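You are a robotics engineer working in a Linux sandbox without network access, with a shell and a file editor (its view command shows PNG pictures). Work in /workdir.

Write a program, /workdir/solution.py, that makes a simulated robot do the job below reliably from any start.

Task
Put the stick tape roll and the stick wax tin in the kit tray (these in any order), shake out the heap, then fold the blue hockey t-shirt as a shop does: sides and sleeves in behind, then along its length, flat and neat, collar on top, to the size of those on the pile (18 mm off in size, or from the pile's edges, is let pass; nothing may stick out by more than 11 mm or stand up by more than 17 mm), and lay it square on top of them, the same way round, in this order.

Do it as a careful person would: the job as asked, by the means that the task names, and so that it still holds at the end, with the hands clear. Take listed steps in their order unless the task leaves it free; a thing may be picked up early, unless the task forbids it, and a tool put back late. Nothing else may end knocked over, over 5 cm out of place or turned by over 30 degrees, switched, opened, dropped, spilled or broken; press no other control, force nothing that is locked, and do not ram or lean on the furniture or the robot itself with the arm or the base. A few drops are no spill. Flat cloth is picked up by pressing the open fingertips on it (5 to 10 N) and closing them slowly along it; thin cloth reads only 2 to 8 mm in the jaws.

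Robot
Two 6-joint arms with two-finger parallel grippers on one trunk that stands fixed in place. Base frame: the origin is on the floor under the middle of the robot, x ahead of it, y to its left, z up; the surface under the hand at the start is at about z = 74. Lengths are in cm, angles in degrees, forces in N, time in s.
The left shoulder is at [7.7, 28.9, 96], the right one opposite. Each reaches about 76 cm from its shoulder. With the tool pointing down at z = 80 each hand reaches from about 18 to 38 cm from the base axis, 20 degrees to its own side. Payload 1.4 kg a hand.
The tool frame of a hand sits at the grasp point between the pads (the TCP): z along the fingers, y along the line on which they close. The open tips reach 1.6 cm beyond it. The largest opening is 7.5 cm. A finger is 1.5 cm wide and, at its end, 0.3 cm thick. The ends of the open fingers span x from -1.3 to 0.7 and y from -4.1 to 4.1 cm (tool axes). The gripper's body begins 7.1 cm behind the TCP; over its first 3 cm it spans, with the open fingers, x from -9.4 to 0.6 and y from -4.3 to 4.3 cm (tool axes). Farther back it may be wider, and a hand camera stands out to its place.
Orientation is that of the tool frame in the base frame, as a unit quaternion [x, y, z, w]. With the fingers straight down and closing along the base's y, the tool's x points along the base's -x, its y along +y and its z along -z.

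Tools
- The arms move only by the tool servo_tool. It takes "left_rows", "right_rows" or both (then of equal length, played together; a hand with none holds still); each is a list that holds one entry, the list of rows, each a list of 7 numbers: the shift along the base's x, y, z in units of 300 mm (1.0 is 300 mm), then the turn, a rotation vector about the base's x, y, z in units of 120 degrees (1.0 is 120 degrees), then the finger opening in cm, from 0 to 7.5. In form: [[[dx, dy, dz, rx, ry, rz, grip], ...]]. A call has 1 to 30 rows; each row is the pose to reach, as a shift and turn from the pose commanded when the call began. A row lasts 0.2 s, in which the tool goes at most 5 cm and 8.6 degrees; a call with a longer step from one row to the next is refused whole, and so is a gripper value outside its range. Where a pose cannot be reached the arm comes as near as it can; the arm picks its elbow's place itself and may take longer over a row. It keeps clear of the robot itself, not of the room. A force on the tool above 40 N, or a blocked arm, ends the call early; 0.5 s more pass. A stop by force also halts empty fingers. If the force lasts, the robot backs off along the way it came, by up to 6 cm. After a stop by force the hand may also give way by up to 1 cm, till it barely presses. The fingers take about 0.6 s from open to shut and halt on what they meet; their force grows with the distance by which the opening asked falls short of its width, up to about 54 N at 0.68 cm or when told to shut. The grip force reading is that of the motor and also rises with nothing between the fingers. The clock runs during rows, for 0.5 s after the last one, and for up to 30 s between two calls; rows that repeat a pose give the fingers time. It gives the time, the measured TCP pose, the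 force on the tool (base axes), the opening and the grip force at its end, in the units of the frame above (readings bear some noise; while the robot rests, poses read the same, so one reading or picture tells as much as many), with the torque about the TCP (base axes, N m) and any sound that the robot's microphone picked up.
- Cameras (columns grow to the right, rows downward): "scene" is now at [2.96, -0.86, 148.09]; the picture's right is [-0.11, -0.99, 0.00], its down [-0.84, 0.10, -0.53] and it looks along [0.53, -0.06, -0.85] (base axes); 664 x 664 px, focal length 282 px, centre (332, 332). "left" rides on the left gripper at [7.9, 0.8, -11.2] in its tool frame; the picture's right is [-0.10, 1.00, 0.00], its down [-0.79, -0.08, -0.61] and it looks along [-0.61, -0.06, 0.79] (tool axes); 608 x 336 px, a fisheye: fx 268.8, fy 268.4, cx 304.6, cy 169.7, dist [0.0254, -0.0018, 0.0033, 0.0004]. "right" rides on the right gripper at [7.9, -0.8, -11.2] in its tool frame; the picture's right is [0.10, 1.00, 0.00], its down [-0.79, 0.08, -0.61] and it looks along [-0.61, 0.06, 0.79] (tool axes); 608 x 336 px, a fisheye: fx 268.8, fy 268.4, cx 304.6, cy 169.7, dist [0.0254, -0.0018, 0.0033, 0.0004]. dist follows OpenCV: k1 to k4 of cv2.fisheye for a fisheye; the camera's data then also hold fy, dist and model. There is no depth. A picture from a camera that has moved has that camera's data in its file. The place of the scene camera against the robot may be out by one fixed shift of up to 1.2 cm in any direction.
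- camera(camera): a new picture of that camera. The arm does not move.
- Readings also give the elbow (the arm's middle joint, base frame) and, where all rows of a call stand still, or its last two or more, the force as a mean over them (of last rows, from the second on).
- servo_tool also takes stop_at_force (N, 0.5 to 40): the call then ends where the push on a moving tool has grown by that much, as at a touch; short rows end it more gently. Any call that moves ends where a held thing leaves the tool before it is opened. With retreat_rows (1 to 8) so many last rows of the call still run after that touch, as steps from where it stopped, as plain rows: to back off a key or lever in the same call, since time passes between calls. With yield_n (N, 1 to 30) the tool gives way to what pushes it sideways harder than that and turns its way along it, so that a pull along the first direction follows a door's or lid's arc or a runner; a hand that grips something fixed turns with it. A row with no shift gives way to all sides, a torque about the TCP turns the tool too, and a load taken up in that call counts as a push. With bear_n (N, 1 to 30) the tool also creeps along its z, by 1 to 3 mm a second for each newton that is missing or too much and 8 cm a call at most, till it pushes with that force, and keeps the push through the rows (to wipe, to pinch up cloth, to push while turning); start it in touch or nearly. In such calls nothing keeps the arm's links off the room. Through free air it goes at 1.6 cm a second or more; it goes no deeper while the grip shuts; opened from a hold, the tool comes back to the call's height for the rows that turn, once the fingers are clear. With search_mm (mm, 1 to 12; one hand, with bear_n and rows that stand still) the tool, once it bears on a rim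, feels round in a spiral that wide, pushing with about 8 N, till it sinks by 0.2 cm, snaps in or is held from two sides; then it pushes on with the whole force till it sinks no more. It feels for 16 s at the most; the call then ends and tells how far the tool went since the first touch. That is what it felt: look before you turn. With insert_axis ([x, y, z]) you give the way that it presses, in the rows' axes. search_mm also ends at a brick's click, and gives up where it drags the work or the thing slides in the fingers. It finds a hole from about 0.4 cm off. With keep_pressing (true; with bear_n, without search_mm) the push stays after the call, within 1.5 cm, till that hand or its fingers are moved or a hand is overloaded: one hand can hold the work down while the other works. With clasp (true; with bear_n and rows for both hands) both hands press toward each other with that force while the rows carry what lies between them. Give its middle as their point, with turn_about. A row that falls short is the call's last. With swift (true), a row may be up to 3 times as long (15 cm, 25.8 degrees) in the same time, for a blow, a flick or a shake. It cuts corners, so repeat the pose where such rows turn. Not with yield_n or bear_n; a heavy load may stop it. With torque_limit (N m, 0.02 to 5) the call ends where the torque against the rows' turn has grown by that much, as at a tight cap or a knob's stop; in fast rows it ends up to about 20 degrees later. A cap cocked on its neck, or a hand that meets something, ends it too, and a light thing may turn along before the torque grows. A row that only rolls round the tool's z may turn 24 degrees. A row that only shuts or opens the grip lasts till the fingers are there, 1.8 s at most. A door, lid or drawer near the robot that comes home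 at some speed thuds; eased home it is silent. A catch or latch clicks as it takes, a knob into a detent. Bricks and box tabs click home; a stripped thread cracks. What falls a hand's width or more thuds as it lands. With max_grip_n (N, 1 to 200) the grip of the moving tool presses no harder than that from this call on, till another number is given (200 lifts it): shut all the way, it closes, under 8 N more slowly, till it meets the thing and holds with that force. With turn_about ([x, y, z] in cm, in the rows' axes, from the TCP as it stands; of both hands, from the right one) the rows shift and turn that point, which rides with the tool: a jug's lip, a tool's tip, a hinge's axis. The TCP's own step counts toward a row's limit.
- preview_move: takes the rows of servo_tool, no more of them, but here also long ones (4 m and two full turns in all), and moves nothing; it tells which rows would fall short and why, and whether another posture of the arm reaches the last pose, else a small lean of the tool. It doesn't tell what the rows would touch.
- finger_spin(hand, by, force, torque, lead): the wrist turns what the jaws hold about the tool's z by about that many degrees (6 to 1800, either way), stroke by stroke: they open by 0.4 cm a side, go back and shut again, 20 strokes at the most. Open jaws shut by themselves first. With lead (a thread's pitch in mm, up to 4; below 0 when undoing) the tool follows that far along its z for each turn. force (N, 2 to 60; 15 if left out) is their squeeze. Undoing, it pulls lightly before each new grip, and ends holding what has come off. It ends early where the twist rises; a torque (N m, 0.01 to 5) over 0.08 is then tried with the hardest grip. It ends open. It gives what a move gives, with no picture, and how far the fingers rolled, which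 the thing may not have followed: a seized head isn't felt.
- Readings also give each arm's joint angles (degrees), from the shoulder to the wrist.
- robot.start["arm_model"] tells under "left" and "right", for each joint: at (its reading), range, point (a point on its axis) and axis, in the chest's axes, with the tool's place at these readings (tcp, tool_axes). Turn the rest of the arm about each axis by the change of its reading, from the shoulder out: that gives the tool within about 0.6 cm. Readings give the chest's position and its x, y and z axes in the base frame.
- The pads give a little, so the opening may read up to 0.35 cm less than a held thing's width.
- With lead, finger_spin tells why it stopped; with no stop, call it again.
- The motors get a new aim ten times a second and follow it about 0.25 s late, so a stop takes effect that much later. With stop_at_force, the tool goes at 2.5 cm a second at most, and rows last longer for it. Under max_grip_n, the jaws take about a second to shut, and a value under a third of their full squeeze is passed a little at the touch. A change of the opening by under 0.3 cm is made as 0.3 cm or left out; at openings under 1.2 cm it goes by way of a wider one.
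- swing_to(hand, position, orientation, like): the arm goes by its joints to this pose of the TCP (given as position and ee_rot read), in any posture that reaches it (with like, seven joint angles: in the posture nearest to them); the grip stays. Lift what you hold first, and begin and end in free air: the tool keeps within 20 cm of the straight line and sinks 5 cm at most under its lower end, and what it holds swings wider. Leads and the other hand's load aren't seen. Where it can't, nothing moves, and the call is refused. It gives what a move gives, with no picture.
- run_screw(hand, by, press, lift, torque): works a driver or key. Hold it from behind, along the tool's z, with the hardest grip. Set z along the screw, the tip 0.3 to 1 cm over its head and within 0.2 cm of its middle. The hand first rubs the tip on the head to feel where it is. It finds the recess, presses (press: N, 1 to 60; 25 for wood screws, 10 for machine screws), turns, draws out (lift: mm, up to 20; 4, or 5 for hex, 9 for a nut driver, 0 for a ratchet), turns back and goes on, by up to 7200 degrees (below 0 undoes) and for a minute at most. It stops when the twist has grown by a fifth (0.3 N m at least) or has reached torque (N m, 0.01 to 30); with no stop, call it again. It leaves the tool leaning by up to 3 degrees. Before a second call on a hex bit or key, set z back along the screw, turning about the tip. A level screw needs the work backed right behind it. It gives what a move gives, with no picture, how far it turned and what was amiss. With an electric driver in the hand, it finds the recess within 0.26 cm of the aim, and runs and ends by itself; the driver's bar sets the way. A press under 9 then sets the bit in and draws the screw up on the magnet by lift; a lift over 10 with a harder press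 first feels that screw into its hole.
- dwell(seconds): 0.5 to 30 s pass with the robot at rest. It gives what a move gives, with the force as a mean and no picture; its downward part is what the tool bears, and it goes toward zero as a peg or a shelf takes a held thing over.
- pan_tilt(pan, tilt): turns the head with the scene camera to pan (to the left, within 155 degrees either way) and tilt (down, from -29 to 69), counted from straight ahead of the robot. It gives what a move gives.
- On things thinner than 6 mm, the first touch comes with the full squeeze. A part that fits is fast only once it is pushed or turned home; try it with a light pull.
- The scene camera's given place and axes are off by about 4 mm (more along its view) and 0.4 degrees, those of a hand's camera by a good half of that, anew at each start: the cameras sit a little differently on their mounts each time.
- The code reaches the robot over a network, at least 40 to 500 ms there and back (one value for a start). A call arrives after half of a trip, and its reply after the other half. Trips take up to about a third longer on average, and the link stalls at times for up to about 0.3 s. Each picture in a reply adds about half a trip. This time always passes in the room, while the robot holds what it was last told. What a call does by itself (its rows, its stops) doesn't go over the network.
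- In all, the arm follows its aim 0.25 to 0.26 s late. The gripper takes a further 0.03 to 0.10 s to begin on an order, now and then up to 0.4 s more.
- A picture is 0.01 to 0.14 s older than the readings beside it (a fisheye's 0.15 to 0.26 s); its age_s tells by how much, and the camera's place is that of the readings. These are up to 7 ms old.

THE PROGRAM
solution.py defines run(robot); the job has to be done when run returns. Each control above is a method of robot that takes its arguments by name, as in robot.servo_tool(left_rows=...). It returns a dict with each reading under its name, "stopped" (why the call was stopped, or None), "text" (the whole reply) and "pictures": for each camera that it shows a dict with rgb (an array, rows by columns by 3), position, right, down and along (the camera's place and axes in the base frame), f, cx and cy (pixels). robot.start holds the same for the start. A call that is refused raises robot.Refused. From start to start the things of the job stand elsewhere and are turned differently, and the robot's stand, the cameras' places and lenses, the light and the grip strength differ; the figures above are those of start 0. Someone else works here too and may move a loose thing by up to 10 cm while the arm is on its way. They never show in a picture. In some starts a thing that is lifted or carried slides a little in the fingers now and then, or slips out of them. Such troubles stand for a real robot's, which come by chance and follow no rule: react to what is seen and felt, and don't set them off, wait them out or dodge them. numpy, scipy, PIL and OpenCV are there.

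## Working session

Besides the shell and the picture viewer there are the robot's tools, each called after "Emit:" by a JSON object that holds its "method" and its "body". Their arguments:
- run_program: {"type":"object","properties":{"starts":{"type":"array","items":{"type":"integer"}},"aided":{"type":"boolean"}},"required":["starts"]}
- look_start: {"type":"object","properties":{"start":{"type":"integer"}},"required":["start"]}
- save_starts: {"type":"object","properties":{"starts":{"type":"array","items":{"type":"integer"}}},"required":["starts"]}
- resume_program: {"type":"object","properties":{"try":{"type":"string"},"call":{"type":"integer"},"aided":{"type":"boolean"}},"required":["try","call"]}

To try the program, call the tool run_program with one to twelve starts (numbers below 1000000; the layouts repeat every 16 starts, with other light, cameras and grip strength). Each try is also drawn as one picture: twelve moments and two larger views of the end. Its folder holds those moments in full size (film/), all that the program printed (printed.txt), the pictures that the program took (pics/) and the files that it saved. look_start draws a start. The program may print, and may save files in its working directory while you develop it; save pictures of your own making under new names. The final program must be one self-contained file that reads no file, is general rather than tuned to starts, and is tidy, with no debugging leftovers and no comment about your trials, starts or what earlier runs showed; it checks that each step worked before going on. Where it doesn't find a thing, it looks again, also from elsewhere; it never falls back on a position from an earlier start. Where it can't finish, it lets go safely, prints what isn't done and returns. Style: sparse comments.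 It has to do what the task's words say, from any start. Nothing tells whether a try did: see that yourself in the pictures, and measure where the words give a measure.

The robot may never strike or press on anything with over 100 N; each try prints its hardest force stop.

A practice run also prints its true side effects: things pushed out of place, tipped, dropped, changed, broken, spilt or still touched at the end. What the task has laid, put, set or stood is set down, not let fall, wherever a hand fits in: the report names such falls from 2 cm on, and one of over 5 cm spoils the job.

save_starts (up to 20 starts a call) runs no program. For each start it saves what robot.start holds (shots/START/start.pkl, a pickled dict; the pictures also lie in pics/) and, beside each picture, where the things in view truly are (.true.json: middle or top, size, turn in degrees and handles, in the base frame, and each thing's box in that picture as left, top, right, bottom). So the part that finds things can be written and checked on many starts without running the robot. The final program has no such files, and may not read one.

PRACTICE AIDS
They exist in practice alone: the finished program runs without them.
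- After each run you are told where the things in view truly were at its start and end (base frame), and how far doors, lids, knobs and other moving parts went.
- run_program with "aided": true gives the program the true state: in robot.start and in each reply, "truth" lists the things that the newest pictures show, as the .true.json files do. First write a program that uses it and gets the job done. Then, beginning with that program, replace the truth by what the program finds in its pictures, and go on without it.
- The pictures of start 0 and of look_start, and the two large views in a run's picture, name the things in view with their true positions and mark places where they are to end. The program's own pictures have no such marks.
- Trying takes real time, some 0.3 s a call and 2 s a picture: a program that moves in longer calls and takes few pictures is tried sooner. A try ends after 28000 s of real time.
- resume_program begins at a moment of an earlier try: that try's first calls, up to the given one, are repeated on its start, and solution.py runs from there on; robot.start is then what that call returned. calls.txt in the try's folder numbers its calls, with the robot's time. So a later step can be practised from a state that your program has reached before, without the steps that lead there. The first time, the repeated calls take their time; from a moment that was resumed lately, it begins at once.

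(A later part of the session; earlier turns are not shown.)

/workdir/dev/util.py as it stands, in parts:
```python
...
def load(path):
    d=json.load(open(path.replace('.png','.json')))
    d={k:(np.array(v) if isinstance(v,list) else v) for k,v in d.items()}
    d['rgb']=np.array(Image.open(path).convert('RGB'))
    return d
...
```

```bash
cd /workdir; for s in 32 40 71; do echo == $s; awk '/MARK spread/{f=1} f' runs/028_start$s/log.txt | grep -E 'MARK|TROUBLE|LAID|FIT|BODY|parts|flap|place|first|PTS (look|held|drawn|laid|hopped|apart)|closed|MISS' | cut -c1-175 | awk '/MARK fold_strip/{exit} {print}'; done
```

```text
== 32
MARK spread 160
closed   t=272.1 real=2883 right tip [ 30.7 -25.7  74.2] cmd [ 30.6 -25.7  74.2] F [0.3, -1.6, 9.1] w 0.19 gf 38.7 
closed   t=281.9 real=3013 left tip [52.  -6.5 74.6] cmd [51.9 -6.4 74.5] F [-5.2, 4.7, 8.5] w 0.22 gf 34.4 
  PTS laid t=296 hR(29.9,-20.5,75.5) hL(28.0,12.9,75.5) sL(62.2,19.8,75.6) sR(64.9,-26.0,75.7) nk(74.0,-2.7,74.8) top 76.8
LAID 42 [27.1 -4.5] 8.5 [3.108052950251693, 9.422103971515504]
  PTS hopped t=298 hR(30.8,-20.4,75.5) hL(29.2,13.1,75.4) sL(63.9,20.0,75.0) sR(66.7,-26.3,75.3) nk(74.7,-2.7,75.2) top 76.9
  PTS look t=304 hR(30.8,-20.4,75.5) hL(29.2,13.1,75.4) sL(63.5,20.1,74.9) sR(66.5,-26.7,75.2) nk(75.4,-2.6,74.3) top 76.2
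FIT 0 [28.3 -3.3] -0.25 1.23
BODY [28.3 -4. ] -0.25 0.94 sleeves [7.3 7.4] hem 34.15 collar 2.62
MARK tug_sleeves 187
closed   t=313.6 real=3286 left tip [65.  18.  74.7] cmd [65.  18.  74.7] F [-6.0, 2.2, 7.0] w 0.22 gf 53.9 
closed   t=322.5 real=3380 right tip [ 67.  -24.7  75.2] cmd [ 66.9 -24.7  75.2] F [0.6, 1.5, 8.8] w 0.19 gf 54.3 
  PTS apart t=326 hR(31.7,-20.0,75.5) hL(31.7,13.3,75.4) sL(65.1,21.6,74.5) sR(66.1,-31.3,74.8) nk(75.0,-4.0,74.3) top 76.2
  PTS look t=332 hR(31.7,-20.0,75.5) hL(31.8,13.3,75.4) sL(65.6,21.7,74.1) sR(66.8,-31.1,74.2) nk(75.5,-4.3,74.2) top 76.2
FIT 0 [28.2 -4.5] 0.0 0.78
BODY [27.1 -3.6] -0.5 0.8 sleeves [ 9.3 10.7] hem 34.2 collar 2.76
MARK tug_hem 205
closed   t=343.1 real=3528 left tip [32.7 11.3 74.2] cmd [32.8 11.3 74.2] F [-0.4, 0.2, 6.5] w 0.25 gf 54.3 
MISS0    t=352.0 real=3619 right tip [ 32.3 -16.8  74.2] cmd [ 32.4 -16.8  74.2] F [2.4, 0.9, 8.0] w 0.0 gf 41.4 
closed   t=359.1 real=3697 right tip [ 31.4 -17.3  74.2] cmd [ 31.4 -17.3  74.2] F [-0.1, -2.2, 11.3] w 0.15 gf 54.1 
  PTS apart t=362 hR(27.7,-19.3,74.3) hL(29.3,13.5,75.1) sL(65.1,21.0,74.1) sR(63.2,-30.6,74.3) nk(74.2,-4.9,74.2) top 76.4
  PTS look t=368 hR(27.1,-19.2,73.9) hL(28.7,14.5,74.6) sL(65.1,21.0,74.1) sR(63.2,-30.6,74.3) nk(74.2,-4.9,74.2) top 75.9
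FIT 0 [26.3 -3.2] -2.5 0.65
BODY [25.8 -3.3] -2.5 0.64 sleeves [8.8 9.6] hem 34.4 collar 3.33
MARK fold_first_side 234
place [24.3  1.2] 7.0 ('right', 'left') 41.54 without the tray 41.54
  parts [0. 0.] 0.0 [-0.1 -0.6] 3.0
closed   t=383.7 real=3847 right tip [28.3 13.8 74.5] cmd [28.3 13.9 74.5] F [0.8, 0.5, 7.5] w 0.31 gf 54.4 
closed   t=393.9 real=3978 left tip [64.9 20.8 74.7] cmd [64.9 20.8 74.7] F [-4.8, -0.5, 6.8] w 0.22 gf 53.8 
  PTS drawn t=396 hR(26.5,-14.3,73.4) hL(26.6,15.2,79.8) sL(58.6,27.6,84.4) sR(63.0,-22.0,74.3) nk(70.3,5.6,74.3) top 85.4
  flap right held 3.54 14.87 aim 9.0 flap 3.45 wide 0.92 hem None tip [26.4  8.8 76.6] floor 0.26 pitch -6.86
  flap left held 37.89 23.58 aim 9.0 flap 12.2 wide 0.88 hem None tip [61.1  4.1 77. ] floor 0.52 pitch 32.94
  flap right held 3.54 14.87 aim 9.0 flap 3.7 wide 0.67 hem 2.0 tip [26.3  6.9 76. ] floor 0.26 pitch -6.86
  flap left held 37.89 23.58 aim 9.0 flap 13.75 wide -0.67 hem 2.0 tip [62.2  2.1 76.9] floor 0.52 pitch 32.94
  PTS held t=402 hR(26.5,-14.4,73.5) hL(29.8,5.0,76.7) sL(63.6,3.6,75.3) sR(63.0,-22.0,74.3) nk(70.5,5.6,74.3) top 78.0
  PTS look t=408 hR(26.5,-14.5,73.5) hL(28.0,3.4,75.8) sL(62.3,2.1,76.8) sR(63.1,-21.7,74.3) nk(70.7,5.8,74.3) top 78.0
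FIT 1 [23.4  3.2] 3.75 0.48 [6.400000000000009, 9.550000000000011]
MARK fold_second_side 263
   first [ 4.2  6.   6.6  7.   7.5  7.7  7.9  8.1  8.5  8.7  9.2  9.5  9.8 10.   9.5  7.8] [11.4  9. ]
  parts [0. 0.] 0.0 [-0.3 -0.5] -6.5
closed   t=420.3 real=4178 left tip [ 28.5 -13.1  74.2] cmd [ 28.6 -13.1  74.2] F [-1.4, 3.0, 5.4] w 0.19 gf 54.4 
closed   t=430.5 real=4286 right tip [ 62.7 -19.6  74.8] cmd [ 62.7 -19.6  74.8] F [2.6, 2.7, 9.4] w 0.19 gf 53.4 
place 2 [24.1 -6.8] [23.4  3.2]
  PTS drawn t=432 hR(27.2,-20.8,75.5) hL(27.5,-5.4,75.7) sL(61.4,-5.4,76.8) sR(64.1,-26.4,77.4) nk(70.3,-1.6,74.2) top 79.1
  flap left held 5.32 14.58 aim 11.4 flap 2.75 wide -1.07 hem 3.65 tip [ 29.9 -17.7  75.8] floor -0.07 pitch -6.83
  flap right held 38.49 23.23 aim 9.05 flap 10.4 wide 2.28 hem 3.65 tip [61.1 -1.7 76.6] floor 0.64 pitch 39.46
  flap left held 5.32 14.58 aim 11.4 flap 2.85 wide -1.17 hem 4.55 tip [ 32.2 -18.7  76.1] floor -0.07 pitch -11.72
  flap right held 38.49 23.23 aim 9.05 flap 11.1 wide 1.58 hem 4.55 tip [63.3  2.7 76.9] floor 0.64 pitch 43.11
  PTS held t=438 hR(33.0,-21.6,75.5) hL(31.3,-6.2,76.2) sL(65.6,5.0,74.8) sR(66.0,5.7,75.7) nk(72.3,7.5,74.3) top 78.0
  PTS look t=446 hR(33.7,-17.5,76.1) hL(32.5,-6.2,76.2) sL(65.7,4.8,76.0) sR(64.1,8.2,77.4) nk(73.1,8.1,74.3) top 78.0
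== 40
MARK spread 147
closed   t=296.6 real=3027 right tip [ 28.7 -24.6  74.3] cmd [ 28.7 -24.6  74.3] F [-0.9, -1.2, 10.2] w 0.18 gf 44.5 
closed   t=307.7 real=3163 left tip [51.4 -7.2 74.5] cmd [51.3 -7.2 74.5] F [-5.2, 3.0, 7.0] w 0.18 gf 55.5 
  PTS laid t=323 hR(29.1,-19.1,74.5) hL(27.6,14.6,75.1) sL(61.9,19.4,74.2) sR(59.8,-22.5,76.1) nk(73.7,-3.1,75.3) top 77.5
LAID 42 [26.2 -2.2] -5.0 [6.961264139291551, 3.343717497735744]
  PTS hopped t=326 hR(30.9,-19.8,74.5) hL(29.0,13.9,75.1) sL(63.7,19.1,74.1) sR(62.2,-23.4,75.4) nk(74.6,-3.2,75.0) top 77.5
  PTS look t=333 hR(30.9,-19.8,74.5) hL(29.0,13.9,75.1) sL(63.7,19.1,74.1) sR(62.1,-23.5,75.4) nk(74.2,-3.0,74.2) top 77.5
FIT 0 [26.4 -3.3] 1.0 1.9
BODY [26.2 -2.7] 1.0 1.08 sleeves [5.5 5.6] hem 33.35 collar 1.62
MARK tug_sleeves 171
closed   t=344.4 real=3539 left tip [64.3 17.4 74.4] cmd [64.3 17.4 74.4] F [-5.7, 0.5, 6.3] w 0.26 gf 55.6 
closed   t=355.4 real=3647 right tip [ 62.8 -21.8  74.8] cmd [ 62.8 -21.9  74.8] F [-5.7, -1.1, 7.9] w 0.18 gf 55.8 
  PTS apart t=360 hR(32.8,-19.0,74.5) hL(29.5,14.4,75.1) sL(62.4,24.0,74.1) sR(62.7,-27.7,74.9) nk(73.7,-1.4,74.2) top 77.2
  PTS look t=367 hR(32.8,-19.0,74.5) hL(29.5,14.4,75.1) sL(62.8,24.5,74.1) sR(63.5,-27.3,74.9) nk(74.0,-1.6,74.2) top 77.1
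FIT 0 [26.2 -2.8] 1.5 0.87
BODY [25.4 -2.6] 1.0 0.9 sleeves [ 9.3 10.6] hem 30.35 collar 3.14
MARK tug_hem 189
closed   t=377.7 real=3783 left tip [30.3 12.2 74.1] cmd [30.3 12.3 74.1] F [-1.1, 0.7, 7.7] w 0.21 gf 55.2 
closed   t=387.1 real=3894 right tip [ 33.3 -15.4  74.4] cmd [ 33.3 -15.4  74.4] F [-1.3, 0.1, 7.3] w 0.18 gf 51.5 
  PTS apart t=392 hR(27.5,-18.8,74.1) hL(27.5,14.0,75.4) sL(61.8,23.8,74.1) sR(62.4,-27.2,74.9) nk(72.7,-2.0,74.2) top 77.1
  PTS look t=398 hR(26.4,-17.9,74.1) hL(27.1,14.8,74.3) sL(61.8,23.8,74.1) sR(62.4,-27.2,74.9) nk(72.7,-2.0,74.2) top 75.8
FIT 0 [24.9 -2.7] 1.25 0.63
BODY [24.3 -2.3] 1.25 0.6 sleeves [8.3 9.2] hem 34.15 collar 3.37
MARK fold_first_side 207
place [24.4  3.5] 5.0 ('right', 'left') 49.69 without the tray 49.69
  parts [0. 0.] 0.0 [-0.2 -0.7] 2.25
closed   t=413.4 real=4077 right tip [28.6 15.3 74.7] cmd [28.6 15.3 74.7] F [1.2, 3.3, 8.5] w 0.29 gf 56.9 
closed   t=425.2 real=4202 left tip [62.  22.8 74.3] cmd [62.  22.7 74.3] F [-4.6, -0.6, 6.4] w 0.21 gf 56.2 
  PTS drawn t=428 hR(26.3,-11.7,73.8) hL(27.5,18.1,79.5) sL(60.4,28.2,83.7) sR(62.1,-19.4,74.8) nk(71.0,7.1,74.2) top 85.9
  flap right held 5.63 15.96 aim 9.0 flap 4.6 wide 0.86 hem 4.45 tip [29.5  9.8 77.2] floor 0.45 pitch -2.33
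  flap left held 38.07 23.53 aim 9.0 flap 11.2 wide 1.83 hem 4.45 tip [62.   4.6 77.3] floor 0.13 pitch 33.52
  flap right held 5.63 15.96 aim 9.0 flap 5.2 wide 0.26 hem 5.55 tip [31.2  8.6 76.5] floor 0.45 pitch -3.49
  flap left held 38.07 23.53 aim 9.0 flap 12.05 wide 0.98 hem 5.55 tip [63.8  1.7 76. ] floor 0.13 pitch 37.94
  PTS held t=436 hR(26.3,-11.6,73.8) hL(31.4,8.4,75.8) sL(65.6,-0.6,75.8) sR(61.8,-20.1,74.8) nk(72.5,4.9,74.2) top 78.2
  PTS look t=443 hR(26.3,-11.6,73.8) hL(30.6,7.8,75.9) sL(63.1,-2.5,76.0) sR(61.8,-20.1,74.8) nk(72.5,4.9,74.2) top 76.8
FIT 1 [24.7  6.1] 0.0 0.38 [6.30000000000001, 6.80000000000001]
MARK fold_second_side 233
   first [nan 6.4 6.3 6.2 6.  5.9 5.8 5.8 6.3 6.6 6.6 6.9 6.9 6.9 6.9 7.1] [11.4 11.7]
  parts [0. 0.] 0.0 [-0.3  0.2] -4.25
closed   t=455.6 real=4440 left tip [ 28.9 -10.1  74.4] cmd [ 28.9 -10.1  74.4] F [-1.1, 1.8, 6.9] w 0.18 gf 56.1 
closed   t=467.8 real=4573 right tip [ 62.5 -19.2  74.7] cmd [ 62.4 -19.2  74.7] F [2.4, 1.5, 9.5] w 0.18 gf 55.9 
place 2 [24.7 -3.9] [24.7  6.1]
  PTS drawn t=470 hR(28.0,-19.2,75.5) hL(30.1,-0.1,75.9) sL(62.2,-9.6,76.0) sR(63.1,-27.2,77.6) nk(71.6,-2.4,74.2) top 78.4
  flap left held 5.38 15.09 aim 11.4 flap 2.3 wide -0.11 hem 4.05 tip [ 30.  -14.7  75.8] floor 0.1 pitch -4.47
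  flap right held 37.73 23.06 aim 11.7 flap 9.5 wide 0.36 hem 4.05 tip [62.2 -7.5 77.3] floor 0.49 pitch 33.82
  flap left held 5.38 15.09 aim 11.4 flap 2.0 wide 0.19 hem 5.5 tip [ 31.8 -14.9  76.4] floor 0.1 pitch -5.93
  flap right held 37.73 23.06 aim 11.7 flap 9.95 wide -0.09 hem 5.5 tip [64.7 -6.6 76.8] floor 0.49 pitch 34.75
  PTS held t=475 hR(30.0,-16.5,76.2) hL(30.2,-0.2,75.9) sL(64.0,-8.1,75.5) sR(65.8,-7.1,77.2) nk(71.9,-2.2,74.2) top 77.8
  PTS look t=483 hR(29.5,-16.8,75.7) hL(30.2,-0.2,75.9) sL(63.2,-9.0,75.8) sR(64.7,-4.2,76.1) nk(71.9,-2.2,74.2) top 77.0
== 71
MARK spread 92
closed   t=137.8 real=993 right tip [ 30.9 -27.6  74.9] cmd [ 30.8 -27.6  75.2] F [0.5, 0.4, -1.5] w 0.22 gf 18.3 
closed   t=159.0 real=1346 left tip [53.  -9.6 75.2] cmd [53.  -9.4 75.8] F [0.9, -1.4, 3.1] w 0.24 gf 26.2 
  PTS laid t=173 hR(24.0,-16.9,75.3) hL(24.7,15.1,75.8) sL(56.9,19.5,74.1) sR(57.1,-23.3,76.1) nk(70.4,-2.7,75.4) top 77.0
LAID 42 [24.  -2.5] -1.5 [4.887223407310074, 5.394846370173012]
  PTS hopped t=175 hR(25.6,-17.0,75.3) hL(26.1,15.6,75.4) sL(58.8,19.6,74.2) sR(59.2,-24.1,75.0) nk(71.0,-2.6,75.4) top 77.2
  PTS look t=181 hR(25.6,-17.0,75.3) hL(26.1,15.5,75.3) sL(58.7,19.7,74.2) sR(59.2,-24.3,74.2) nk(72.1,-3.0,74.2) top 76.8
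FIT 0 [24.  -2.4] 0.0 1.53
BODY [24.  -1.7] 0.0 0.82 sleeves [3.8 5.9] hem 34.05 collar 3.62
MARK tug_sleeves 127
closed   t=194.0 real=1728 left tip [59.4 16.6 74.5] cmd [59.3 16.6 74.5] F [3.6, 0.5, 7.9] w 0.26 gf 56.9 
closed   t=203.0 real=1900 right tip [ 61.  -21.8  74.5] cmd [ 61.  -21.9  74.5] F [-4.8, -0.7, 6.2] w 0.24 gf 57.0 
  PTS apart t=207 hR(25.6,-17.0,75.3) hL(26.2,16.1,75.3) sL(59.3,24.9,75.2) sR(59.3,-28.9,74.8) nk(69.9,-2.5,74.6) top 77.0
  PTS look t=214 hR(25.6,-17.1,75.3) hL(26.2,16.0,75.3) sL(61.9,24.4,74.1) sR(59.9,-29.1,74.2) nk(70.1,-3.1,74.2) top 76.5
FIT 0 [23.7 -1.9] -1.0 0.79
BODY [23.  -1.3] -3.0 0.67 sleeves [9.7 9.8] hem 34.55 collar 3.38
MARK fold_first_side 148
place [21.2 -1.8] 5.0 ('right', 'left') 20.67 without the tray 20.67
  parts [0. 0.] 0.0 [ 0.5 -1. ] 1.25
closed   t=238.6 real=2168 right tip [25.3 14.3 74.7] cmd [25.1 14.3 75.4] F [-0.4, 0.0, -0.9] w 0.32 gf 13.9 
MISS0    t=249.0 real=2269 left tip [62.2 21.7 74.6] cmd [62.2 21.8 74.6] F [0.8, -0.6, 9.7] w 0.0 gf 42.1 
closed   t=257.5 real=2343 left tip [61.7 21.6 74.6] cmd [61.7 21.7 74.6] F [1.8, -0.4, 11.0] w 0.16 gf 57.4 
  PTS drawn t=260 hR(25.5,-16.1,75.3) hL(22.8,12.2,79.1) sL(55.3,23.6,84.1) sR(62.2,-24.0,74.4) nk(68.6,3.5,74.2) top 85.7
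  flap right held 1.61 14.27 aim 9.0 flap 2.8 wide 0.97 hem None tip [22.   5.4 76.7] floor 0.28 pitch -10.72
  flap left held 37.18 23.07 aim 9.0 flap 12.3 wide 0.27 hem None tip [57.2 -0.7 76.9] floor 0.43 pitch 30.0
  flap right held 1.61 14.27 aim 9.0 flap 3.6 wide 0.17 hem None tip [21.8  3.4 76.2] floor 0.28 pitch -10.72
  flap left held 37.18 23.07 aim 9.0 flap 13.0 wide -0.43 hem None tip [57.6 -1.4 76.4] floor 0.43 pitch 30.0
  PTS held t=264 hR(25.5,-17.0,75.3) hL(23.2,3.1,75.8) sL(57.8,0.0,76.0) sR(62.2,-23.9,74.4) nk(68.7,3.3,74.2) top 77.6
  PTS look t=271 hR(25.5,-17.0,75.3) hL(23.7,1.1,76.1) sL(58.6,-1.1,76.0) sR(62.2,-23.9,74.4) nk(68.7,3.3,74.2) top 77.4
FIT 1 [22.8  0.4] 4.0 0.52 [7.30000000000001, 8.850000000000012]
MARK fold_second_side 186
   first [6.7 7.2 7.4 7.6 7.9 7.9 8.1 8.3 8.4 8.6 8.8 8.8 8.9 9.  9.  6.6] [11.   9.7]
  parts [0. 0.] 0.0 [ 0.3 -0.3] -4.25
closed   t=282.0 real=2546 left tip [ 24.8 -16.6  74.5] cmd [ 24.8 -16.6  74.5] F [2.5, -2.1, 8.3] w 0.28 gf 56.2 
closed   t=292.6 real=2658 right tip [ 63.  -22.4  74.5] cmd [ 63.  -22.4  74.5] F [-3.3, -0.3, 6.5] w 0.16 gf 57.0 
place 2 [23.1 -4.6] [22.8  0.4]
  PTS drawn t=294 hR(25.5,-18.2,76.5) hL(24.2,-3.7,75.9) sL(58.2,-4.1,75.8) sR(61.9,-24.7,77.2) nk(68.5,0.3,74.2) top 78.2
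  flap left held 1.83 14.79 aim 11.0 flap 2.45 wide -0.16 hem 1.1 tip [ 25.4 -15.5  75.9] floor 0.19 pitch -6.94
  flap right held 38.37 23.72 aim 9.75 flap 10.5 wide 1.97 hem 1.1 tip [61.1 -0.5 77.1] floor 0.33 pitch 39.44
  flap left held 1.83 14.79 aim 11.0 flap 3.05 wide -0.76 hem 1.45 tip [ 26.6 -15.4  75.9] floor 0.19 pitch -10.27
  flap right held 38.37 23.72 aim 9.75 flap 11.65 wide 0.82 hem 1.45 tip [62.3  3.1 76.4] floor 0.33 pitch 40.95
  PTS held t=300 hR(28.1,-15.7,77.1) hL(25.4,-4.5,75.9) sL(59.7,2.9,75.3) sR(64.4,5.3,76.0) nk(69.4,5.5,74.2) top 77.7
  PTS look t=307 hR(27.6,-12.3,75.4) hL(25.8,-4.7,75.9) sL(59.5,2.6,75.9) sR(64.6,5.8,75.7) nk(69.4,5.4,74.2) top 77.3
```

```bash
cd /workdir; for s in 42 46 73 38 45; do echo == $s; awk '/MARK spread/{f=1} f' runs/028_start$s/log.txt | grep -E 'MARK|TROUBLE|LAID|FIT|BODY|HELD|seam|parts|flap|place|first|PTS (look|held|drawn|laid|hopped|apart)|closed|MISS|TIME' | cut -c1-150 | awk '/MARK (fold_strip|shake_out|lay_again)/{print; exit} {print}'; done
```

```text
== 42
MARK spread 110
  seam 2.22
  seam -0.12
closed   t=219.2 real=1893 right tip [ 32.1 -25.2  74.6] cmd [ 31.9 -25.1  75. ] F [0.8, 0.0, -1.0] w 0.22 gf 24.8 
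HELD right [ 44.6 -12.9] -0.0
  seam -0.72
  seam 0.12
closed   t=231.7 real=2131 left tip [53.8 -5.8 73.4] cmd [53.7 -5.7 73.4] F [-4.1, 2.6, 6.2] w 0.16 gf 52.5 
HELD left [45.1 15.2] 0.0
  PTS laid t=246 hR(26.7,-21.8,75.5) hL(24.3,11.9,74.5) sL(54.7,13.9,76.0) sR(56.3,-20.8,76.7) nk(68.9,-3.5,74.7) top 78.0
LAID 42 [22.  -6.5] 11.5 [0.4714396757430439, 6.608901075717142]
  PTS laid t=263 hR(27.0,-22.3,75.5) hL(24.5,11.8,74.4) sL(54.6,11.6,75.6) sR(56.0,-17.9,75.3) nk(68.1,-3.4,74.5) top 78.0
LAID 70 [21.8 -6.3] 11.5 [-0.37416349197756027, 4.179528233185465]
  PTS look t=270 hR(27.0,-22.3,75.5) hL(24.5,11.8,74.4) sL(54.4,11.8,75.8) sR(55.8,-18.2,76.2) nk(68.3,-3.0,74.2) top 77.0
FIT 0 [21.4 -6.4] 4.0 2.33
BODY [21.3 -6.4] 4.0 1.03 sleeves [2.4 2.5] hem 33.9 collar 2.82
MARK tug_sleeves 141
closed   t=280.2 real=2610 left tip [54.6 13.  73.8] cmd [54.6 13.1 73.8] F [-1.0, 1.2, 7.7] w 0.22 gf 55.4 
closed   t=294.4 real=2807 right tip [ 58.3 -19.8  74.6] cmd [ 58.4 -19.7  74.6] F [-3.8, -1.8, 5.4] w 0.19 gf 56.4 
  PTS apart t=301 hR(29.7,-21.2,75.5) hL(27.2,12.6,74.3) sL(57.7,20.6,76.8) sR(59.6,-25.5,75.6) nk(65.4,-2.9,75.1) top 77.8
  PTS look t=311 hR(29.7,-21.5,75.4) hL(27.2,12.6,74.3) sL(57.8,20.6,76.5) sR(59.5,-26.6,76.0) nk(66.5,-2.1,74.2) top 77.1
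FIT 0 [19.4 -5.7] 4.0 1.4
BODY [18.3 -4.9] 1.0 0.91 sleeves [9.5 7.5] hem 24.0 collar 3.9
MARK tug_sleeves 161
closed   t=325.7 real=2998 left tip [58.6 20.4 73.7] cmd [58.5 20.4 73.7] F [-4.6, 0.7, 5.6] w 0.29 gf 56.3 
closed   t=335.3 real=3135 right tip [ 60.8 -26.   74.3] cmd [ 60.7 -26.1  74.3] F [-0.7, 0.6, 6.6] w 0.17 gf 55.6 
  PTS apart t=339 hR(29.7,-21.4,75.4) hL(27.2,12.6,74.3) sL(55.3,22.5,76.0) sR(56.5,-28.8,74.6) nk(63.7,-3.2,74.3) top 77.3
  PTS look t=350 hR(30.0,-21.5,75.4) hL(27.2,12.6,74.3) sL(55.9,23.9,75.7) sR(56.9,-26.7,75.0) nk(64.4,-1.6,74.2) top 77.3
FIT 0 [17.5 -3.2] 0.0 1.42
BODY [17.5 -5.6] 0.0 1.13 sleeves [12.1  6.3] hem 21.0 collar 3.5
MARK tug_hem 181
closed   t=360.2 real=3274 left tip [28.4 10.4 74. ] cmd [28.4 10.5 74. ] F [-1.8, 1.4, 11.0] w 0.22 gf 47.1 
MISS0    t=368.7 real=3369 right tip [ 29.8 -18.8  74.1] cmd [ 29.8 -18.8  74.1] F [-0.7, -1.0, 7.6] w 0.0 gf 42.9 
MISS5    t=379.0 real=3490 right tip [ 29.  -18.4  74.1] cmd [ 29.1 -18.4  74.1] F [1.1, -0.3, 8.4] w 0.12 gf 55.9 
closed   t=397.6 real=3701 right tip [ 29.  -17.4  74.7] cmd [ 29.1 -17.2  75.1] F [0.3, -0.7, -1.4] w 0.17 gf 25.1 
  PTS apart t=403 hR(19.9,-21.0,73.1) hL(19.7,12.5,74.5) sL(51.4,22.3,75.6) sR(55.8,-26.9,75.0) nk(63.7,-1.9,74.2) top 76.7
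  PTS look t=409 hR(21.5,-21.0,70.6) hL(21.9,12.6,70.2) sL(50.9,22.0,75.6) sR(55.2,-27.3,75.0) nk(63.2,-2.3,74.2) top 76.7
FIT 0 [17.5 -4. ] 0.25 1.54
BODY [17.6 -5.5] -0.25 1.21 sleeves [9.9 6.9] hem 34.15 collar 3.62
MARK lay_again 216
== 46
MARK spread 113
  seam 1.44
  seam -0.72
  seam -0.18
closed   t=193.5 real=1699 right tip [ 32.  -29.4  74.2] cmd [ 32.  -29.5  74.2] F [0.2, -0.3, 6.1] w 0.29 gf 44.4 
HELD right [ 44.4 -14.2] 0.0
  seam 0.96
  seam -0.3
  seam 0.3
closed   t=207.1 real=1923 left tip [50.4 -7.1 73.7] cmd [50.3 -7.  73.6] F [-3.9, 2.1, 8.5] w 0.19 gf 32.0 
HELD left [44.  14.5] -0.0
  PTS laid t=221 hR(29.5,-17.7,74.9) hL(30.5,13.9,74.2) sL(60.9,15.5,76.1) sR(63.3,-18.2,75.0) nk(73.3,-4.4,74.8) top 78.2
LAID 42 [27.6 -1.9] 4.25 [1.1768961536457798, 2.0906182848598256]
  PTS laid t=236 hR(29.8,-18.5,74.9) hL(30.3,12.4,74.2) sL(59.9,12.4,76.4) sR(60.5,-19.4,75.3) nk(72.8,-4.4,74.5) top 78.2
LAID 70 [27.5 -2.2] 4.75 [-0.17166692243646864, 3.429906774716052]
  PTS look t=243 hR(29.9,-18.5,74.9) hL(30.3,12.4,74.2) sL(59.9,12.7,76.3) sR(60.5,-19.5,75.3) nk(73.0,-4.0,74.3) top 77.1
FIT 0 [27.1 -1.1] -3.5 2.42
BODY [27.  -1.9] 2.5 0.96 sleeves [0.2 2.9] hem 33.9 collar 3.75
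MARK lay_again 146
== 73
MARK spread 120
  seam -1.26
  seam 0.24
closed   t=181.5 real=1486 left tip [31.7 22.9 74.7] cmd [31.6 22.9 75.1] F [0.7, -0.1, -1.6] w 0.22 gf 28.7 
HELD left [43.4 14.8] 0.0
  seam -0.24
  seam 0.42
closed   t=206.4 real=1950 right tip [54.3  3.8 74.1] cmd [54.3  3.6 74.8] F [0.6, 1.7, 0.9] w 0.38 gf 9.6 
HELD right [ 44.8 -14.8] 0.0
  PTS laid t=221 hR(24.9,-20.4,75.1) hL(25.1,10.7,74.2) sL(59.5,19.4,76.2) sR(55.9,-16.8,74.3) nk(71.1,-1.9,75.5) top 78.0
LAID 42 [22.8 -3.5] 3.25 [6.939883766585869, 0.022600829599966232]
  PTS laid t=237 hR(24.7,-19.1,75.1) hL(25.7,13.6,74.2) sL(57.6,16.2,76.3) sR(56.5,-15.3,74.3) nk(69.9,-1.2,74.5) top 77.9
LAID 70 [21.9 -3.9] 6.75 [2.693151513331383, 2.1043785157604162]
  PTS look t=244 hR(24.8,-19.1,75.1) hL(26.0,13.6,74.2) sL(57.9,16.0,76.3) sR(56.6,-15.4,74.2) nk(70.3,-1.7,74.2) top 77.1
FIT 0 [21.7 -1.9] 0.0 2.13
BODY [21.6 -2.5] 2.5 1.03 sleeves [4.3 1.6] hem 33.35 collar 3.27
MARK tug_sleeves 154
closed   t=253.8 real=2406 left tip [58.2 16.8 73.9] cmd [58.2 16.8 73.9] F [1.4, 0.1, 9.0] w 0.32 gf 51.2 
closed   t=267.3 real=2555 right tip [ 57.7 -17.2  74.3] cmd [ 57.8 -17.2  74.2] F [0.7, -1.0, 8.2] w 0.19 gf 50.7 
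  PTS apart t=273 hR(30.9,-21.4,75.1) hL(31.5,12.2,75.1) sL(58.5,23.7,78.2) sR(58.9,-20.0,74.1) nk(68.4,-1.5,74.4) top 78.2
  PTS look t=279 hR(31.1,-21.7,75.1) hL(31.4,12.4,75.0) sL(56.4,21.6,76.2) sR(59.2,-19.0,74.1) nk(69.6,-0.7,74.2) top 77.6
FIT 0 [20.4 -6.7] 5.5 1.58
BODY [19.6 -6.4] 5.75 1.08 sleeves [7.1 3.9] hem 36.4 collar 3.69
MARK tug_sleeves 172
closed   t=291.7 real=2772 left tip [56.7 20.1 73.9] cmd [56.8 20.1 73.9] F [-4.9, 0.7, 5.3] w 0.32 gf 50.9 
closed   t=304.7 real=2942 right tip [ 59.8 -22.   74.1] cmd [ 59.7 -22.   74.1] F [-5.4, 0.2, 7.4] w 0.22 gf 50.6 
  PTS apart t=309 hR(30.7,-22.5,75.1) hL(32.2,11.5,75.1) sL(54.8,24.5,75.8) sR(59.6,-22.1,74.1) nk(66.6,-1.1,75.0) top 77.9
  PTS look t=315 hR(31.3,-22.7,75.1) hL(31.6,11.9,74.9) sL(55.2,23.7,75.8) sR(60.0,-19.7,74.1) nk(67.6,0.9,74.2) top 77.3
FIT 0 [19.5 -7.5] 6.0 1.59
BODY [19.5 -7.3] 6.0 1.13 sleeves [9.5 4.1] hem 36.4 collar 2.96
MARK lay_again 196
== 38
MARK spread 225
  seam 0.48
  seam -0.9
  seam -0.12
closed   t=419.3 real=5031 left tip [31.7 24.1 74.7] cmd [31.5 24.  75.1] F [0.9, -0.1, -1.5] w 0.2 gf 6.9 
HELD left [44.4 15.2] -0.0
  seam 1.26
  seam -0.06
closed   t=429.5 real=5194 right tip [52.3  4.1 74.7] cmd [52.2  4.  74.7] F [-3.3, -2.6, 8.0] w 0.2 gf 37.9 
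HELD right [ 45.  -14.2] 0.0
  PTS laid t=443 hR(27.7,-17.5,74.6) hL(29.4,13.8,74.4) sL(60.9,14.9,76.1) sR(63.9,-20.3,74.1) nk(74.5,-2.5,74.9) top 76.6
LAID 42 [27.8 -3.7] -2.0 [4.686166750754477, 1.3708543011697465]
TIME UP
== 45
MARK spread 203
  seam None
  seam None
MISS0    t=358.2 real=3781 right tip [ 26.  -23.9  73.6] cmd [ 26.  -23.8  73.6] F [-0.1, 0.5, 0.9] w 0.0 gf 38.4 
  seam None
TROUBLE the t-shirt is not where it was
  PTS look t=364 hR(42.7,-1.0,74.8) hL(28.6,21.6,74.1) sL(52.6,5.3,74.1) sR(24.2,-25.6,58.4) nk(39.2,-19.5,74.9) top 76.2
MARK spread 217
  seam None
TROUBLE the t-shirt is not where it was
  PTS look t=371 hR(42.7,-1.0,74.8) hL(28.6,21.6,74.1) sL(52.6,5.3,74.1) sR(24.2,-25.6,58.4) nk(39.2,-19.5,74.9) top 76.2
MARK spread 222
  seam None
  seam None
MISS0    t=380.9 real=3917 right tip [ 25.1 -23.8  72.6] cmd [ 25.1 -23.9  72.6] F [-0.2, -0.6, 1.9] w 0.0 gf 41.0 
  seam None
TROUBLE the t-shirt is not where it was
  PTS look t=387 hR(41.9,-1.4,74.8) hL(28.7,21.6,74.1) sL(52.2,4.6,74.1) sR(24.3,-24.9,57.0) nk(38.0,-19.7,74.9) top 76.3
MARK shake_out 236
```

```bash
cd /workdir; for s in 32 40 42 46 71 73 38; do ls runs/028_start$s/tags/*laid_scene.png; done; RES=0.2 BOX="(14,82,-36,32)" python3 dev/show.py 4 $(for s in 32 40 42 46 71 73 38; do ls runs/028_start$s/tags/*laid_scene.png; done)
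```

```text
runs/028_start32/tags/0295_laid_scene.png
runs/028_start40/tags/0322_laid_scene.png
runs/028_start42/tags/0246_laid_scene.png
runs/028_start42/tags/0262_laid_scene.png
runs/028_start42/tags/0501_laid_scene.png
runs/028_start42/tags/0518_laid_scene.png
runs/028_start46/tags/0221_laid_scene.png
runs/028_start46/tags/0236_laid_scene.png
runs/028_start46/tags/0335_laid_scene.png
runs/028_start46/tags/0350_laid_scene.png
runs/028_start71/tags/0172_laid_scene.png
runs/028_start73/tags/0220_laid_scene.png
runs/028_start73/tags/0236_laid_scene.png
runs/028_start73/tags/0412_laid_scene.png
runs/028_start73/tags/0427_laid_scene.png
runs/028_start38/tags/0442_laid_scene.png
```

View /workdir/v/a.png

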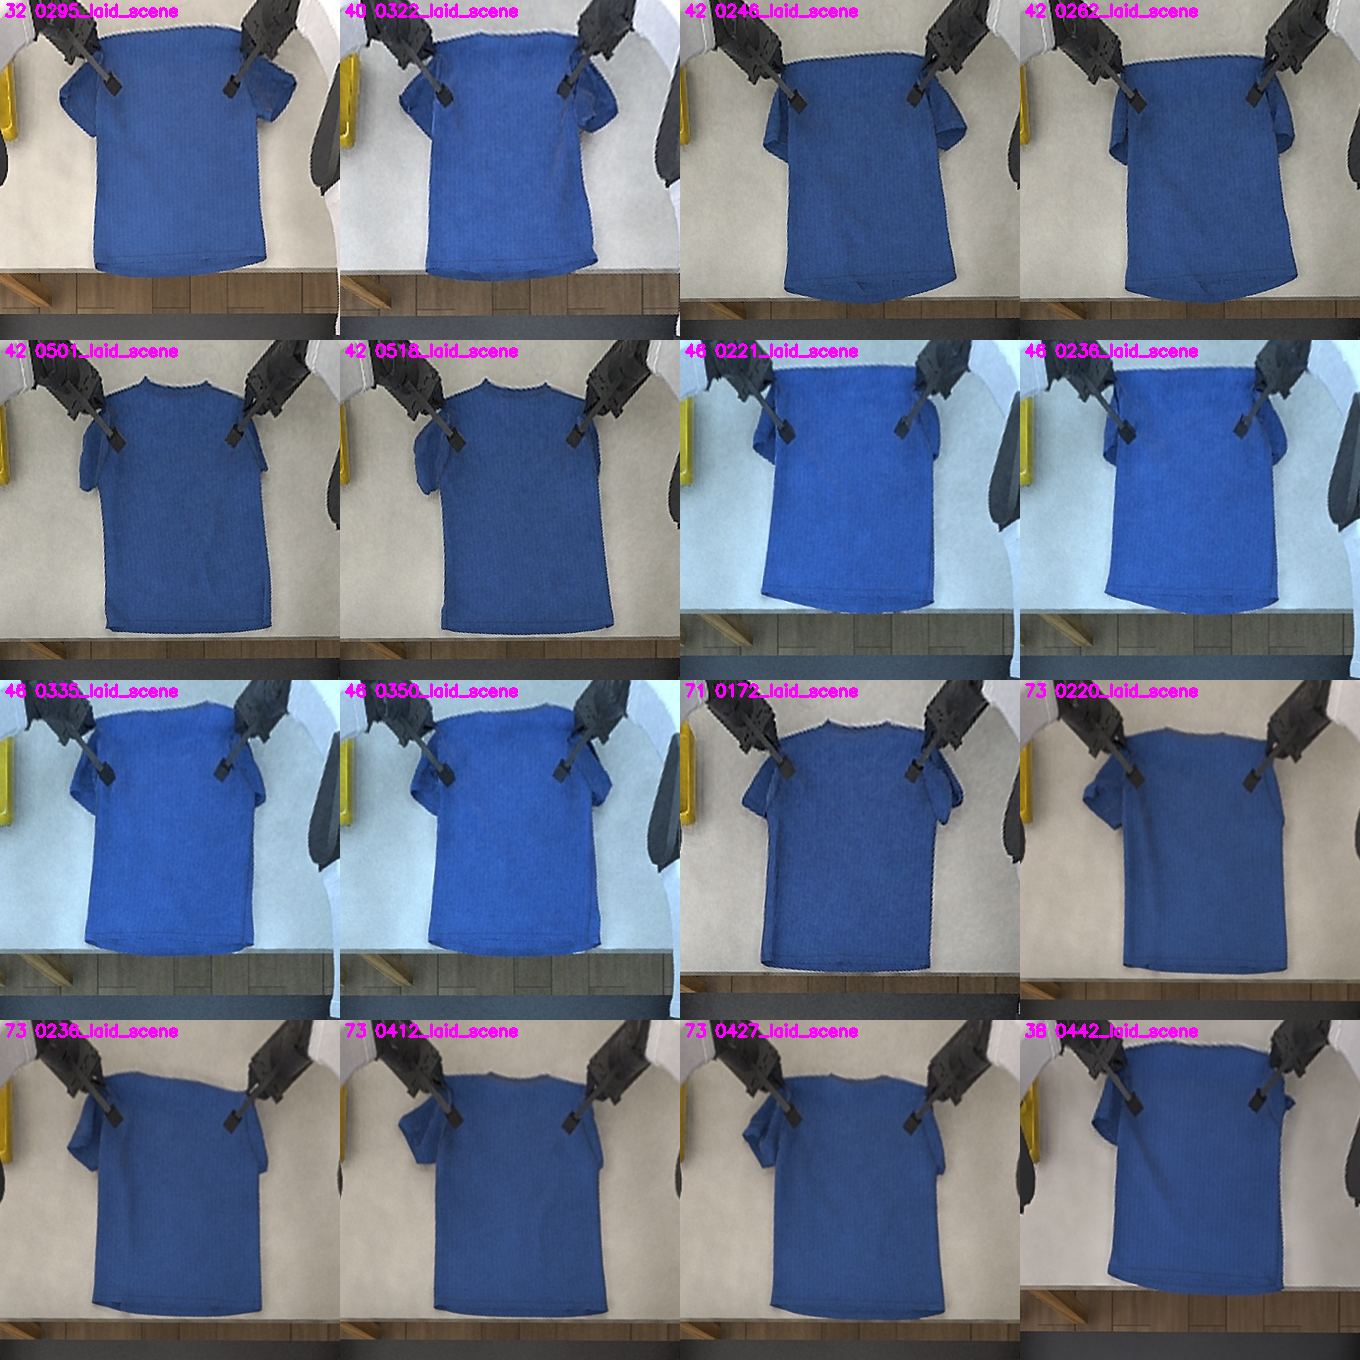

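```bash
cd /workdir; ls runs/028_start36 | head -30; python3 - <<'E'
import json,glob
for f in sorted(glob.glob('/workdir/runs/028_start36/pics/*.true.json'))[-1:]:
    print(f); 
    for t in json.load(open(f))['things']: print(t)
E
grep -HE '^LAID' runs/02[5-7]_start*/log.txt | cut -c1-170; for r in 025 026 027; do grep -h '^edge' runs/${r}_start*/log.txt | head -12 | cut -c1-160; done
```

```text
calls.txt
film
film.png
log.txt
mark_140.pkl
mark_147.pkl
mark_175.pkl
mark_199.pkl
mark_52.pkl
mark_68.pkl
mark_96.pkl
pics
printed.txt
solution.py
tags
edge 24.0 50.5 {'real': 1000, 'low': 2.5, 'ways': [(20, 12, 0, 2, 3.0, 2.5)], 'relay': 9, 'lays': 1}
edge 23.75 54.5 {'real': 1000, 'low': 2.5, 'ways': [(17, 16, 3, 0.5, 1.5, 2.5)], 'relay': 9, 'lays': 1}
edge 24.0 50.75 {'real': 1000, 'low': 2.5, 'ways': [(17, 14, 2, 1, 1.0, 2.5)], 'relay': 9, 'lays': 1}
edge 22.75 60.0 {'real': 1000, 'low': 2.5, 'ways': [(15, 18, 6, 1, 2.5, 2.5)], 'relay': 9, 'lays': 1}
edge 23.0 59.0 {'real': 1000, 'low': 2.5, 'ways': [(13, 10, 1, 0.5, 2.5, 2.5)], 'relay': 9, 'lays': 1}
edge 23.25 55.5 {'real': 1000, 'low': 2.5, 'ways': [(17, 16, 3, 4, 2.0, 2.5)], 'relay': 9, 'lays': 1}
edge 23.25 51.0 {'real': 1000, 'low': 2.5, 'ways': [(17, 14, 2, 1, 2.0, 1.4)], 'relay': 9, 'lays': 1}
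edge 23.75 60.0 {'real': 1000, 'low': 2.5, 'ways': [(17, 14, 2, 0, 3.5, 2.5)], 'relay': 9, 'lays': 1}
edge 24.25 59.75 {'real': 1000, 'low': 2.5, 'ways': [(20, 20, 4, 1, 2.0, 2.5)], 'relay': 9, 'lays': 1}
edge 23.25 54.75 {'real': 1000, 'low': 2.5, 'ways': [(17, 14, 2, 1, 2.0, 4.5)], 'relay': 9, 'lays': 1}
edge 24.5 60.0 {'real': 1000, 'low': 2.5, 'ways': [(17, 16, 3, 2, 2.0, 2.5)], 'relay': 9, 'lays': 1}
edge 23.5 60.0 {'real': 1000, 'low': 2.5, 'ways': [(15, 12, 2, 1, 2.0, 2.5)], 'relay': 9, 'lays': 1}
edge 23.75 54.5 {'real': 2000, 'low': 2.5, 'ways': [(2.5, 0, 1, 0), (14, 5, 5, 0), (7, 0, 0, 0)], 'b': 17, 'tip': 'right', 'relay': 9, 'lays': 3, 'nohome': True
edge 22.75 60.0 {'real': 2000, 'low': 2.5, 'ways': [(7, 0, 0, 0), (2.5, 0, 1, 0), (2.5, 0, 1, 40)], 'b': 20, 'tip': 'left', 'relay': 9, 'lays': 3, 'nohome': Tru
edge 23.0 59.0 {'real': 2000, 'low': 2.5, 'ways': [(14, 5, 5, 0), (2.5, 0, 1, 40), (7, 0, 0, 0)], 'b': 11, 'tip': 'right', 'relay': 9, 'lays': 3, 'nohome': True
edge 23.25 55.5 {'real': 2000, 'low': 2.5, 'ways': [(2.5, 0, 1, 0), (14, 5, 5, 0), (7, 0, 0, 0)], 'b': 14, 'tip': 'left', 'relay': 9, 'lays': 3, 'nohome': True,
edge 23.75 60.0 {'real': 2000, 'low': 2.5, 'ways': [(14, 0, 6, 0), (2.5, 0, 1, 40), (14, 0, 6, 40)], 'b': 17, 'tip': 'right', 'relay': 9, 'lays': 3, 'nohome': T
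edge 24.0 59.75 {'real': 2000, 'low': 2.5, 'ways': [(14, 0, 6, 0), (2.5, 0, 1, 0), (14, 5, 5, 0)], 'b': 20, 'tip': 'left', 'relay': 9, 'lays': 3, 'nohome': True
edge 23.25 54.75 {'real': 2000, 'low': 2.5, 'ways': [(14, 0, 6, 0), (7, 0, 0, 0), (2.5, 0, 1, 0)], 'b': 11, 'tip': 'left', 'relay': 9, 'lays': 3, 'nohome': True
edge 23.75 60.0 {'real': 2000, 'low': 2.5, 'ways': [(14, 0, 6, 40), (7, 0, 0, 0), (14, 5, 5, 0)], 'b': 14, 'tip': 'right', 'relay': 9, 'lays': 3, 'nohome': True
edge 23.0 60.0 {'real': 2000, 'low': 2.5, 'ways': [(7, 0, 0, 0), (14, 0, 6, 40), (2.5, 0, 1, 0)], 'b': 17, 'tip': 'left', 'relay': 9, 'lays': 3, 'nohome': True,
edge 23.5 55.5 {'real': 2000, 'low': 2.5, 'ways': [(2.5, 0, 1, 40), (2.5, 0, 1, 0), (14, 0, 6, 0)], 'b': 14, 'tip': 'right', 'relay': 9, 'lays': 3, 'nohome': Tr
edge 24.5 60.0 {'real': 2000, 'low': 2.5, 'ways': [(2.5, 0, 1, 0), (14, 0, 6, 0), (14, 0, 6, 40)], 'b': 11, 'tip': 'right', 'relay': 9, 'lays': 3, 'nohome': Tru
edge 23.25 60.0 {'real': 2000, 'low': 2.5, 'ways': [(14, 0, 6, 0), (2.5, 0, 1, 40), (2.5, 0, 1, 0)], 'b': 14, 'tip': 'left', 'relay': 9, 'lays': 3, 'nohome': Tr
```

```bash
cd /workdir; for d in runs/027_start*; do echo "$d $(grep -h '^edge' $d/log.txt | sed 's/.*ways/ways/' | cut -c1-90)"; ls $d/tags | grep -E 'laid|look' | grep png | tr '\n' ' '; echo; grep -E 'HELD|WAY|way' $d/log.txt | grep -v ^edge | cut -c1-100 | head -8; done 2>/dev/null | head -120
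```

```text
runs/027_start11 ways': [(2.5, 0, 1, 0), (14, 5, 5, 0), (7, 0, 0, 0)], 'b': 17, 'tip': 'right', 'relay': 9,
0058_look_scene.png 0081_look_scene.png 0135_look_scene.png 0211_laid_scene.png 
HELD right [ 40.5 -16.7] 0.0
HELD left [41.7 15.8] -1.06
WAY (2.5, 0, 1, 0) span 30.93
WAY (14, 5, 5, 0) span 30.93
runs/027_start23 ways': [(7, 0, 0, 0), (2.5, 0, 1, 0), (2.5, 0, 1, 40)], 'b': 20, 'tip': 'left', 'relay': 9
0057_look_scene.png 0079_look_scene.png 0139_look_scene.png 0184_laid_scene.png 0200_laid_scene.png 0217_laid_scene.png 0223_look_scene.png 
HELD left [41.4 18.9] 0.0
HELD right [ 40.7 -19.2] 0.0
WAY (7, 0, 0, 0) span 36.62
WAY (2.5, 0, 1, 0) span 36.62
WAY (2.5, 0, 1, 40) span 36.62
runs/027_start25 ways': [(14, 5, 5, 0), (2.5, 0, 1, 40), (7, 0, 0, 0)], 'b': 11, 'tip': 'right', 'relay': 9
0058_look_scene.png 0080_look_scene.png 0152_look_scene.png 0198_laid_scene.png 0215_laid_scene.png 
HELD right [ 45.9 -11.6] 0.0
HELD left [45.1 10.4] -0.0
WAY (14, 5, 5, 0) span 20.54
WAY (2.5, 0, 1, 40) span 20.54
WAY (7, 0, 0, 0) span 20.54
runs/027_start27 ways': [(2.5, 0, 1, 0), (14, 5, 5, 0), (7, 0, 0, 0)], 'b': 14, 'tip': 'left', 'relay': 9, 
0053_look_scene.png 0073_look_scene.png 0135_look_scene.png 0182_laid_scene.png 0198_laid_scene.png 0214_laid_scene.png 
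HELD left [43.9 13.3] 0.0
HELD right [ 42.9 -14.1] -0.0
WAY (2.5, 0, 1, 0) span 25.93
WAY (14, 5, 5, 0) span 25.93
WAY (7, 0, 0, 0) span 25.93
runs/027_start39 ways': [(14, 0, 6, 0), (2.5, 0, 1, 40), (14, 0, 6, 40)], 'b': 17, 'tip': 'right', 'relay':
0055_look_scene.png 0081_look_scene.png 0132_look_scene.png 0176_laid_scene.png 0192_laid_scene.png 0208_laid_scene.png 0215_look_scene.png 
HELD right [ 41.9 -17.3] -0.0
HELD left [43.1 17.4] -0.0
WAY (14, 0, 6, 0) span 33.31
WAY (2.5, 0, 1, 40) span 33.31
WAY (14, 0, 6, 40) span 33.31
runs/027_start41 ways': [(14, 0, 6, 0), (2.5, 0, 1, 0), (14, 5, 5, 0)], 'b': 20, 'tip': 'left', 'relay': 9,
0054_look_scene.png 0073_look_scene.png 0131_look_scene.png 0170_laid_scene.png 0186_laid_scene.png 0202_laid_scene.png 0208_look_scene.png 
HELD left [41.3 18.7] 0.0
HELD right [ 42.1 -20.3] 0.0
WAY (14, 0, 6, 0) span 37.51
WAY (2.5, 0, 1, 0) span 37.51
WAY (14, 5, 5, 0) span 37.51
runs/027_start43 ways': [(14, 0, 6, 0), (7, 0, 0, 0), (2.5, 0, 1, 0)], 'b': 11, 'tip': 'left', 'relay': 9, 
0061_look_scene.png 0085_look_scene.png 0165_look_scene.png 0216_laid_scene.png 
HELD left [45.8 10.7] 0.0
HELD right [ 45.2 -10.2] 0.0
WAY (14, 0, 6, 0) span 19.43
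WAY (7, 0, 0, 0) span 19.43
runs/027_start55 ways': [(14, 0, 6, 40), (7, 0, 0, 0), (14, 5, 5, 0)], 'b': 14, 'tip': 'right', 'relay': 9,
0050_look_scene.png 0068_look_scene.png 0113_look_scene.png 0160_look_scene.png 
HELD right [ 43.9 -13.8] 0.0
runs/027_start57 ways': [(7, 0, 0, 0), (14, 0, 6, 40), (2.5, 0, 1, 0)], 'b': 17, 'tip': 'left', 'relay': 9,
0056_look_scene.png 0077_look_scene.png 0165_look_scene.png 0217_laid_scene.png 
HELD left [41.8 16.4] 0.0
HELD right [ 41.1 -16.8] 0.0
WAY (7, 0, 0, 0) span 31.69
WAY (14, 0, 6, 40) span 31.69
runs/027_start59 ways': [(2.5, 0, 1, 40), (2.5, 0, 1, 0), (14, 0, 6, 0)], 'b': 14, 'tip': 'right', 'relay':
0053_look_scene.png 0073_look_scene.png 0116_look_scene.png 0153_laid_scene.png 0169_laid_scene.png 0185_laid_scene.png 0192_look_scene.png 
HELD right [ 44.  -15.7] -0.0
HELD left [45.  14.2] 0.0
WAY (2.5, 0, 1, 40) span 28.4
WAY (2.5, 0, 1, 0) span 28.4
WAY (14, 0, 6, 0) span 28.4
runs/027_start7 ways': [(2.5, 0, 1, 0), (14, 0, 6, 0), (14, 0, 6, 40)], 'b': 11, 'tip': 'right', 'relay': 
0056_look_scene.png 0079_look_scene.png 0126_look_scene.png 0165_laid_scene.png 0181_laid_scene.png 0197_laid_scene.png 0205_look_scene.png 
HELD right [ 45.8 -10.7] 0.0
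HELD left [46.4 10. ] 0.0
WAY (2.5, 0, 1, 0) span 19.19
WAY (14, 0, 6, 0) span 19.19
WAY (14, 0, 6, 40) span 19.19
runs/027_start9 ways': [(14, 0, 6, 0), (2.5, 0, 1, 40), (2.5, 0, 1, 0)], 'b': 14, 'tip': 'left', 'relay': 
0051_look_scene.png 0069_look_scene.png 0157_look_scene.png 0197_laid_scene.png 0212_laid_scene.png 
HELD left [44.5 13.5] 0.0
HELD right [ 45.3 -14.5] 0.0
WAY (14, 0, 6, 0) span 26.53
WAY (2.5, 0, 1, 40) span 26.53
WAY (2.5, 0, 1, 0) span 26.53
```

```bash
cd /workdir; RES=0.25 BOX="(16,78,-35,31)" python3 dev/show.py 6 $(for s in 23 41 39 59 27 7 ; do ls runs/027_start$s/tags/*laid_scene.png; done; ls runs/027_start{11,57,43}/tags/*laid_scene.png;  ls runs/027_start{23,41,39}/tags/02*look_scene.png; ls runs/027_start{25,9}/tags/*laid_scene.png)
```

```text
(no output)
```

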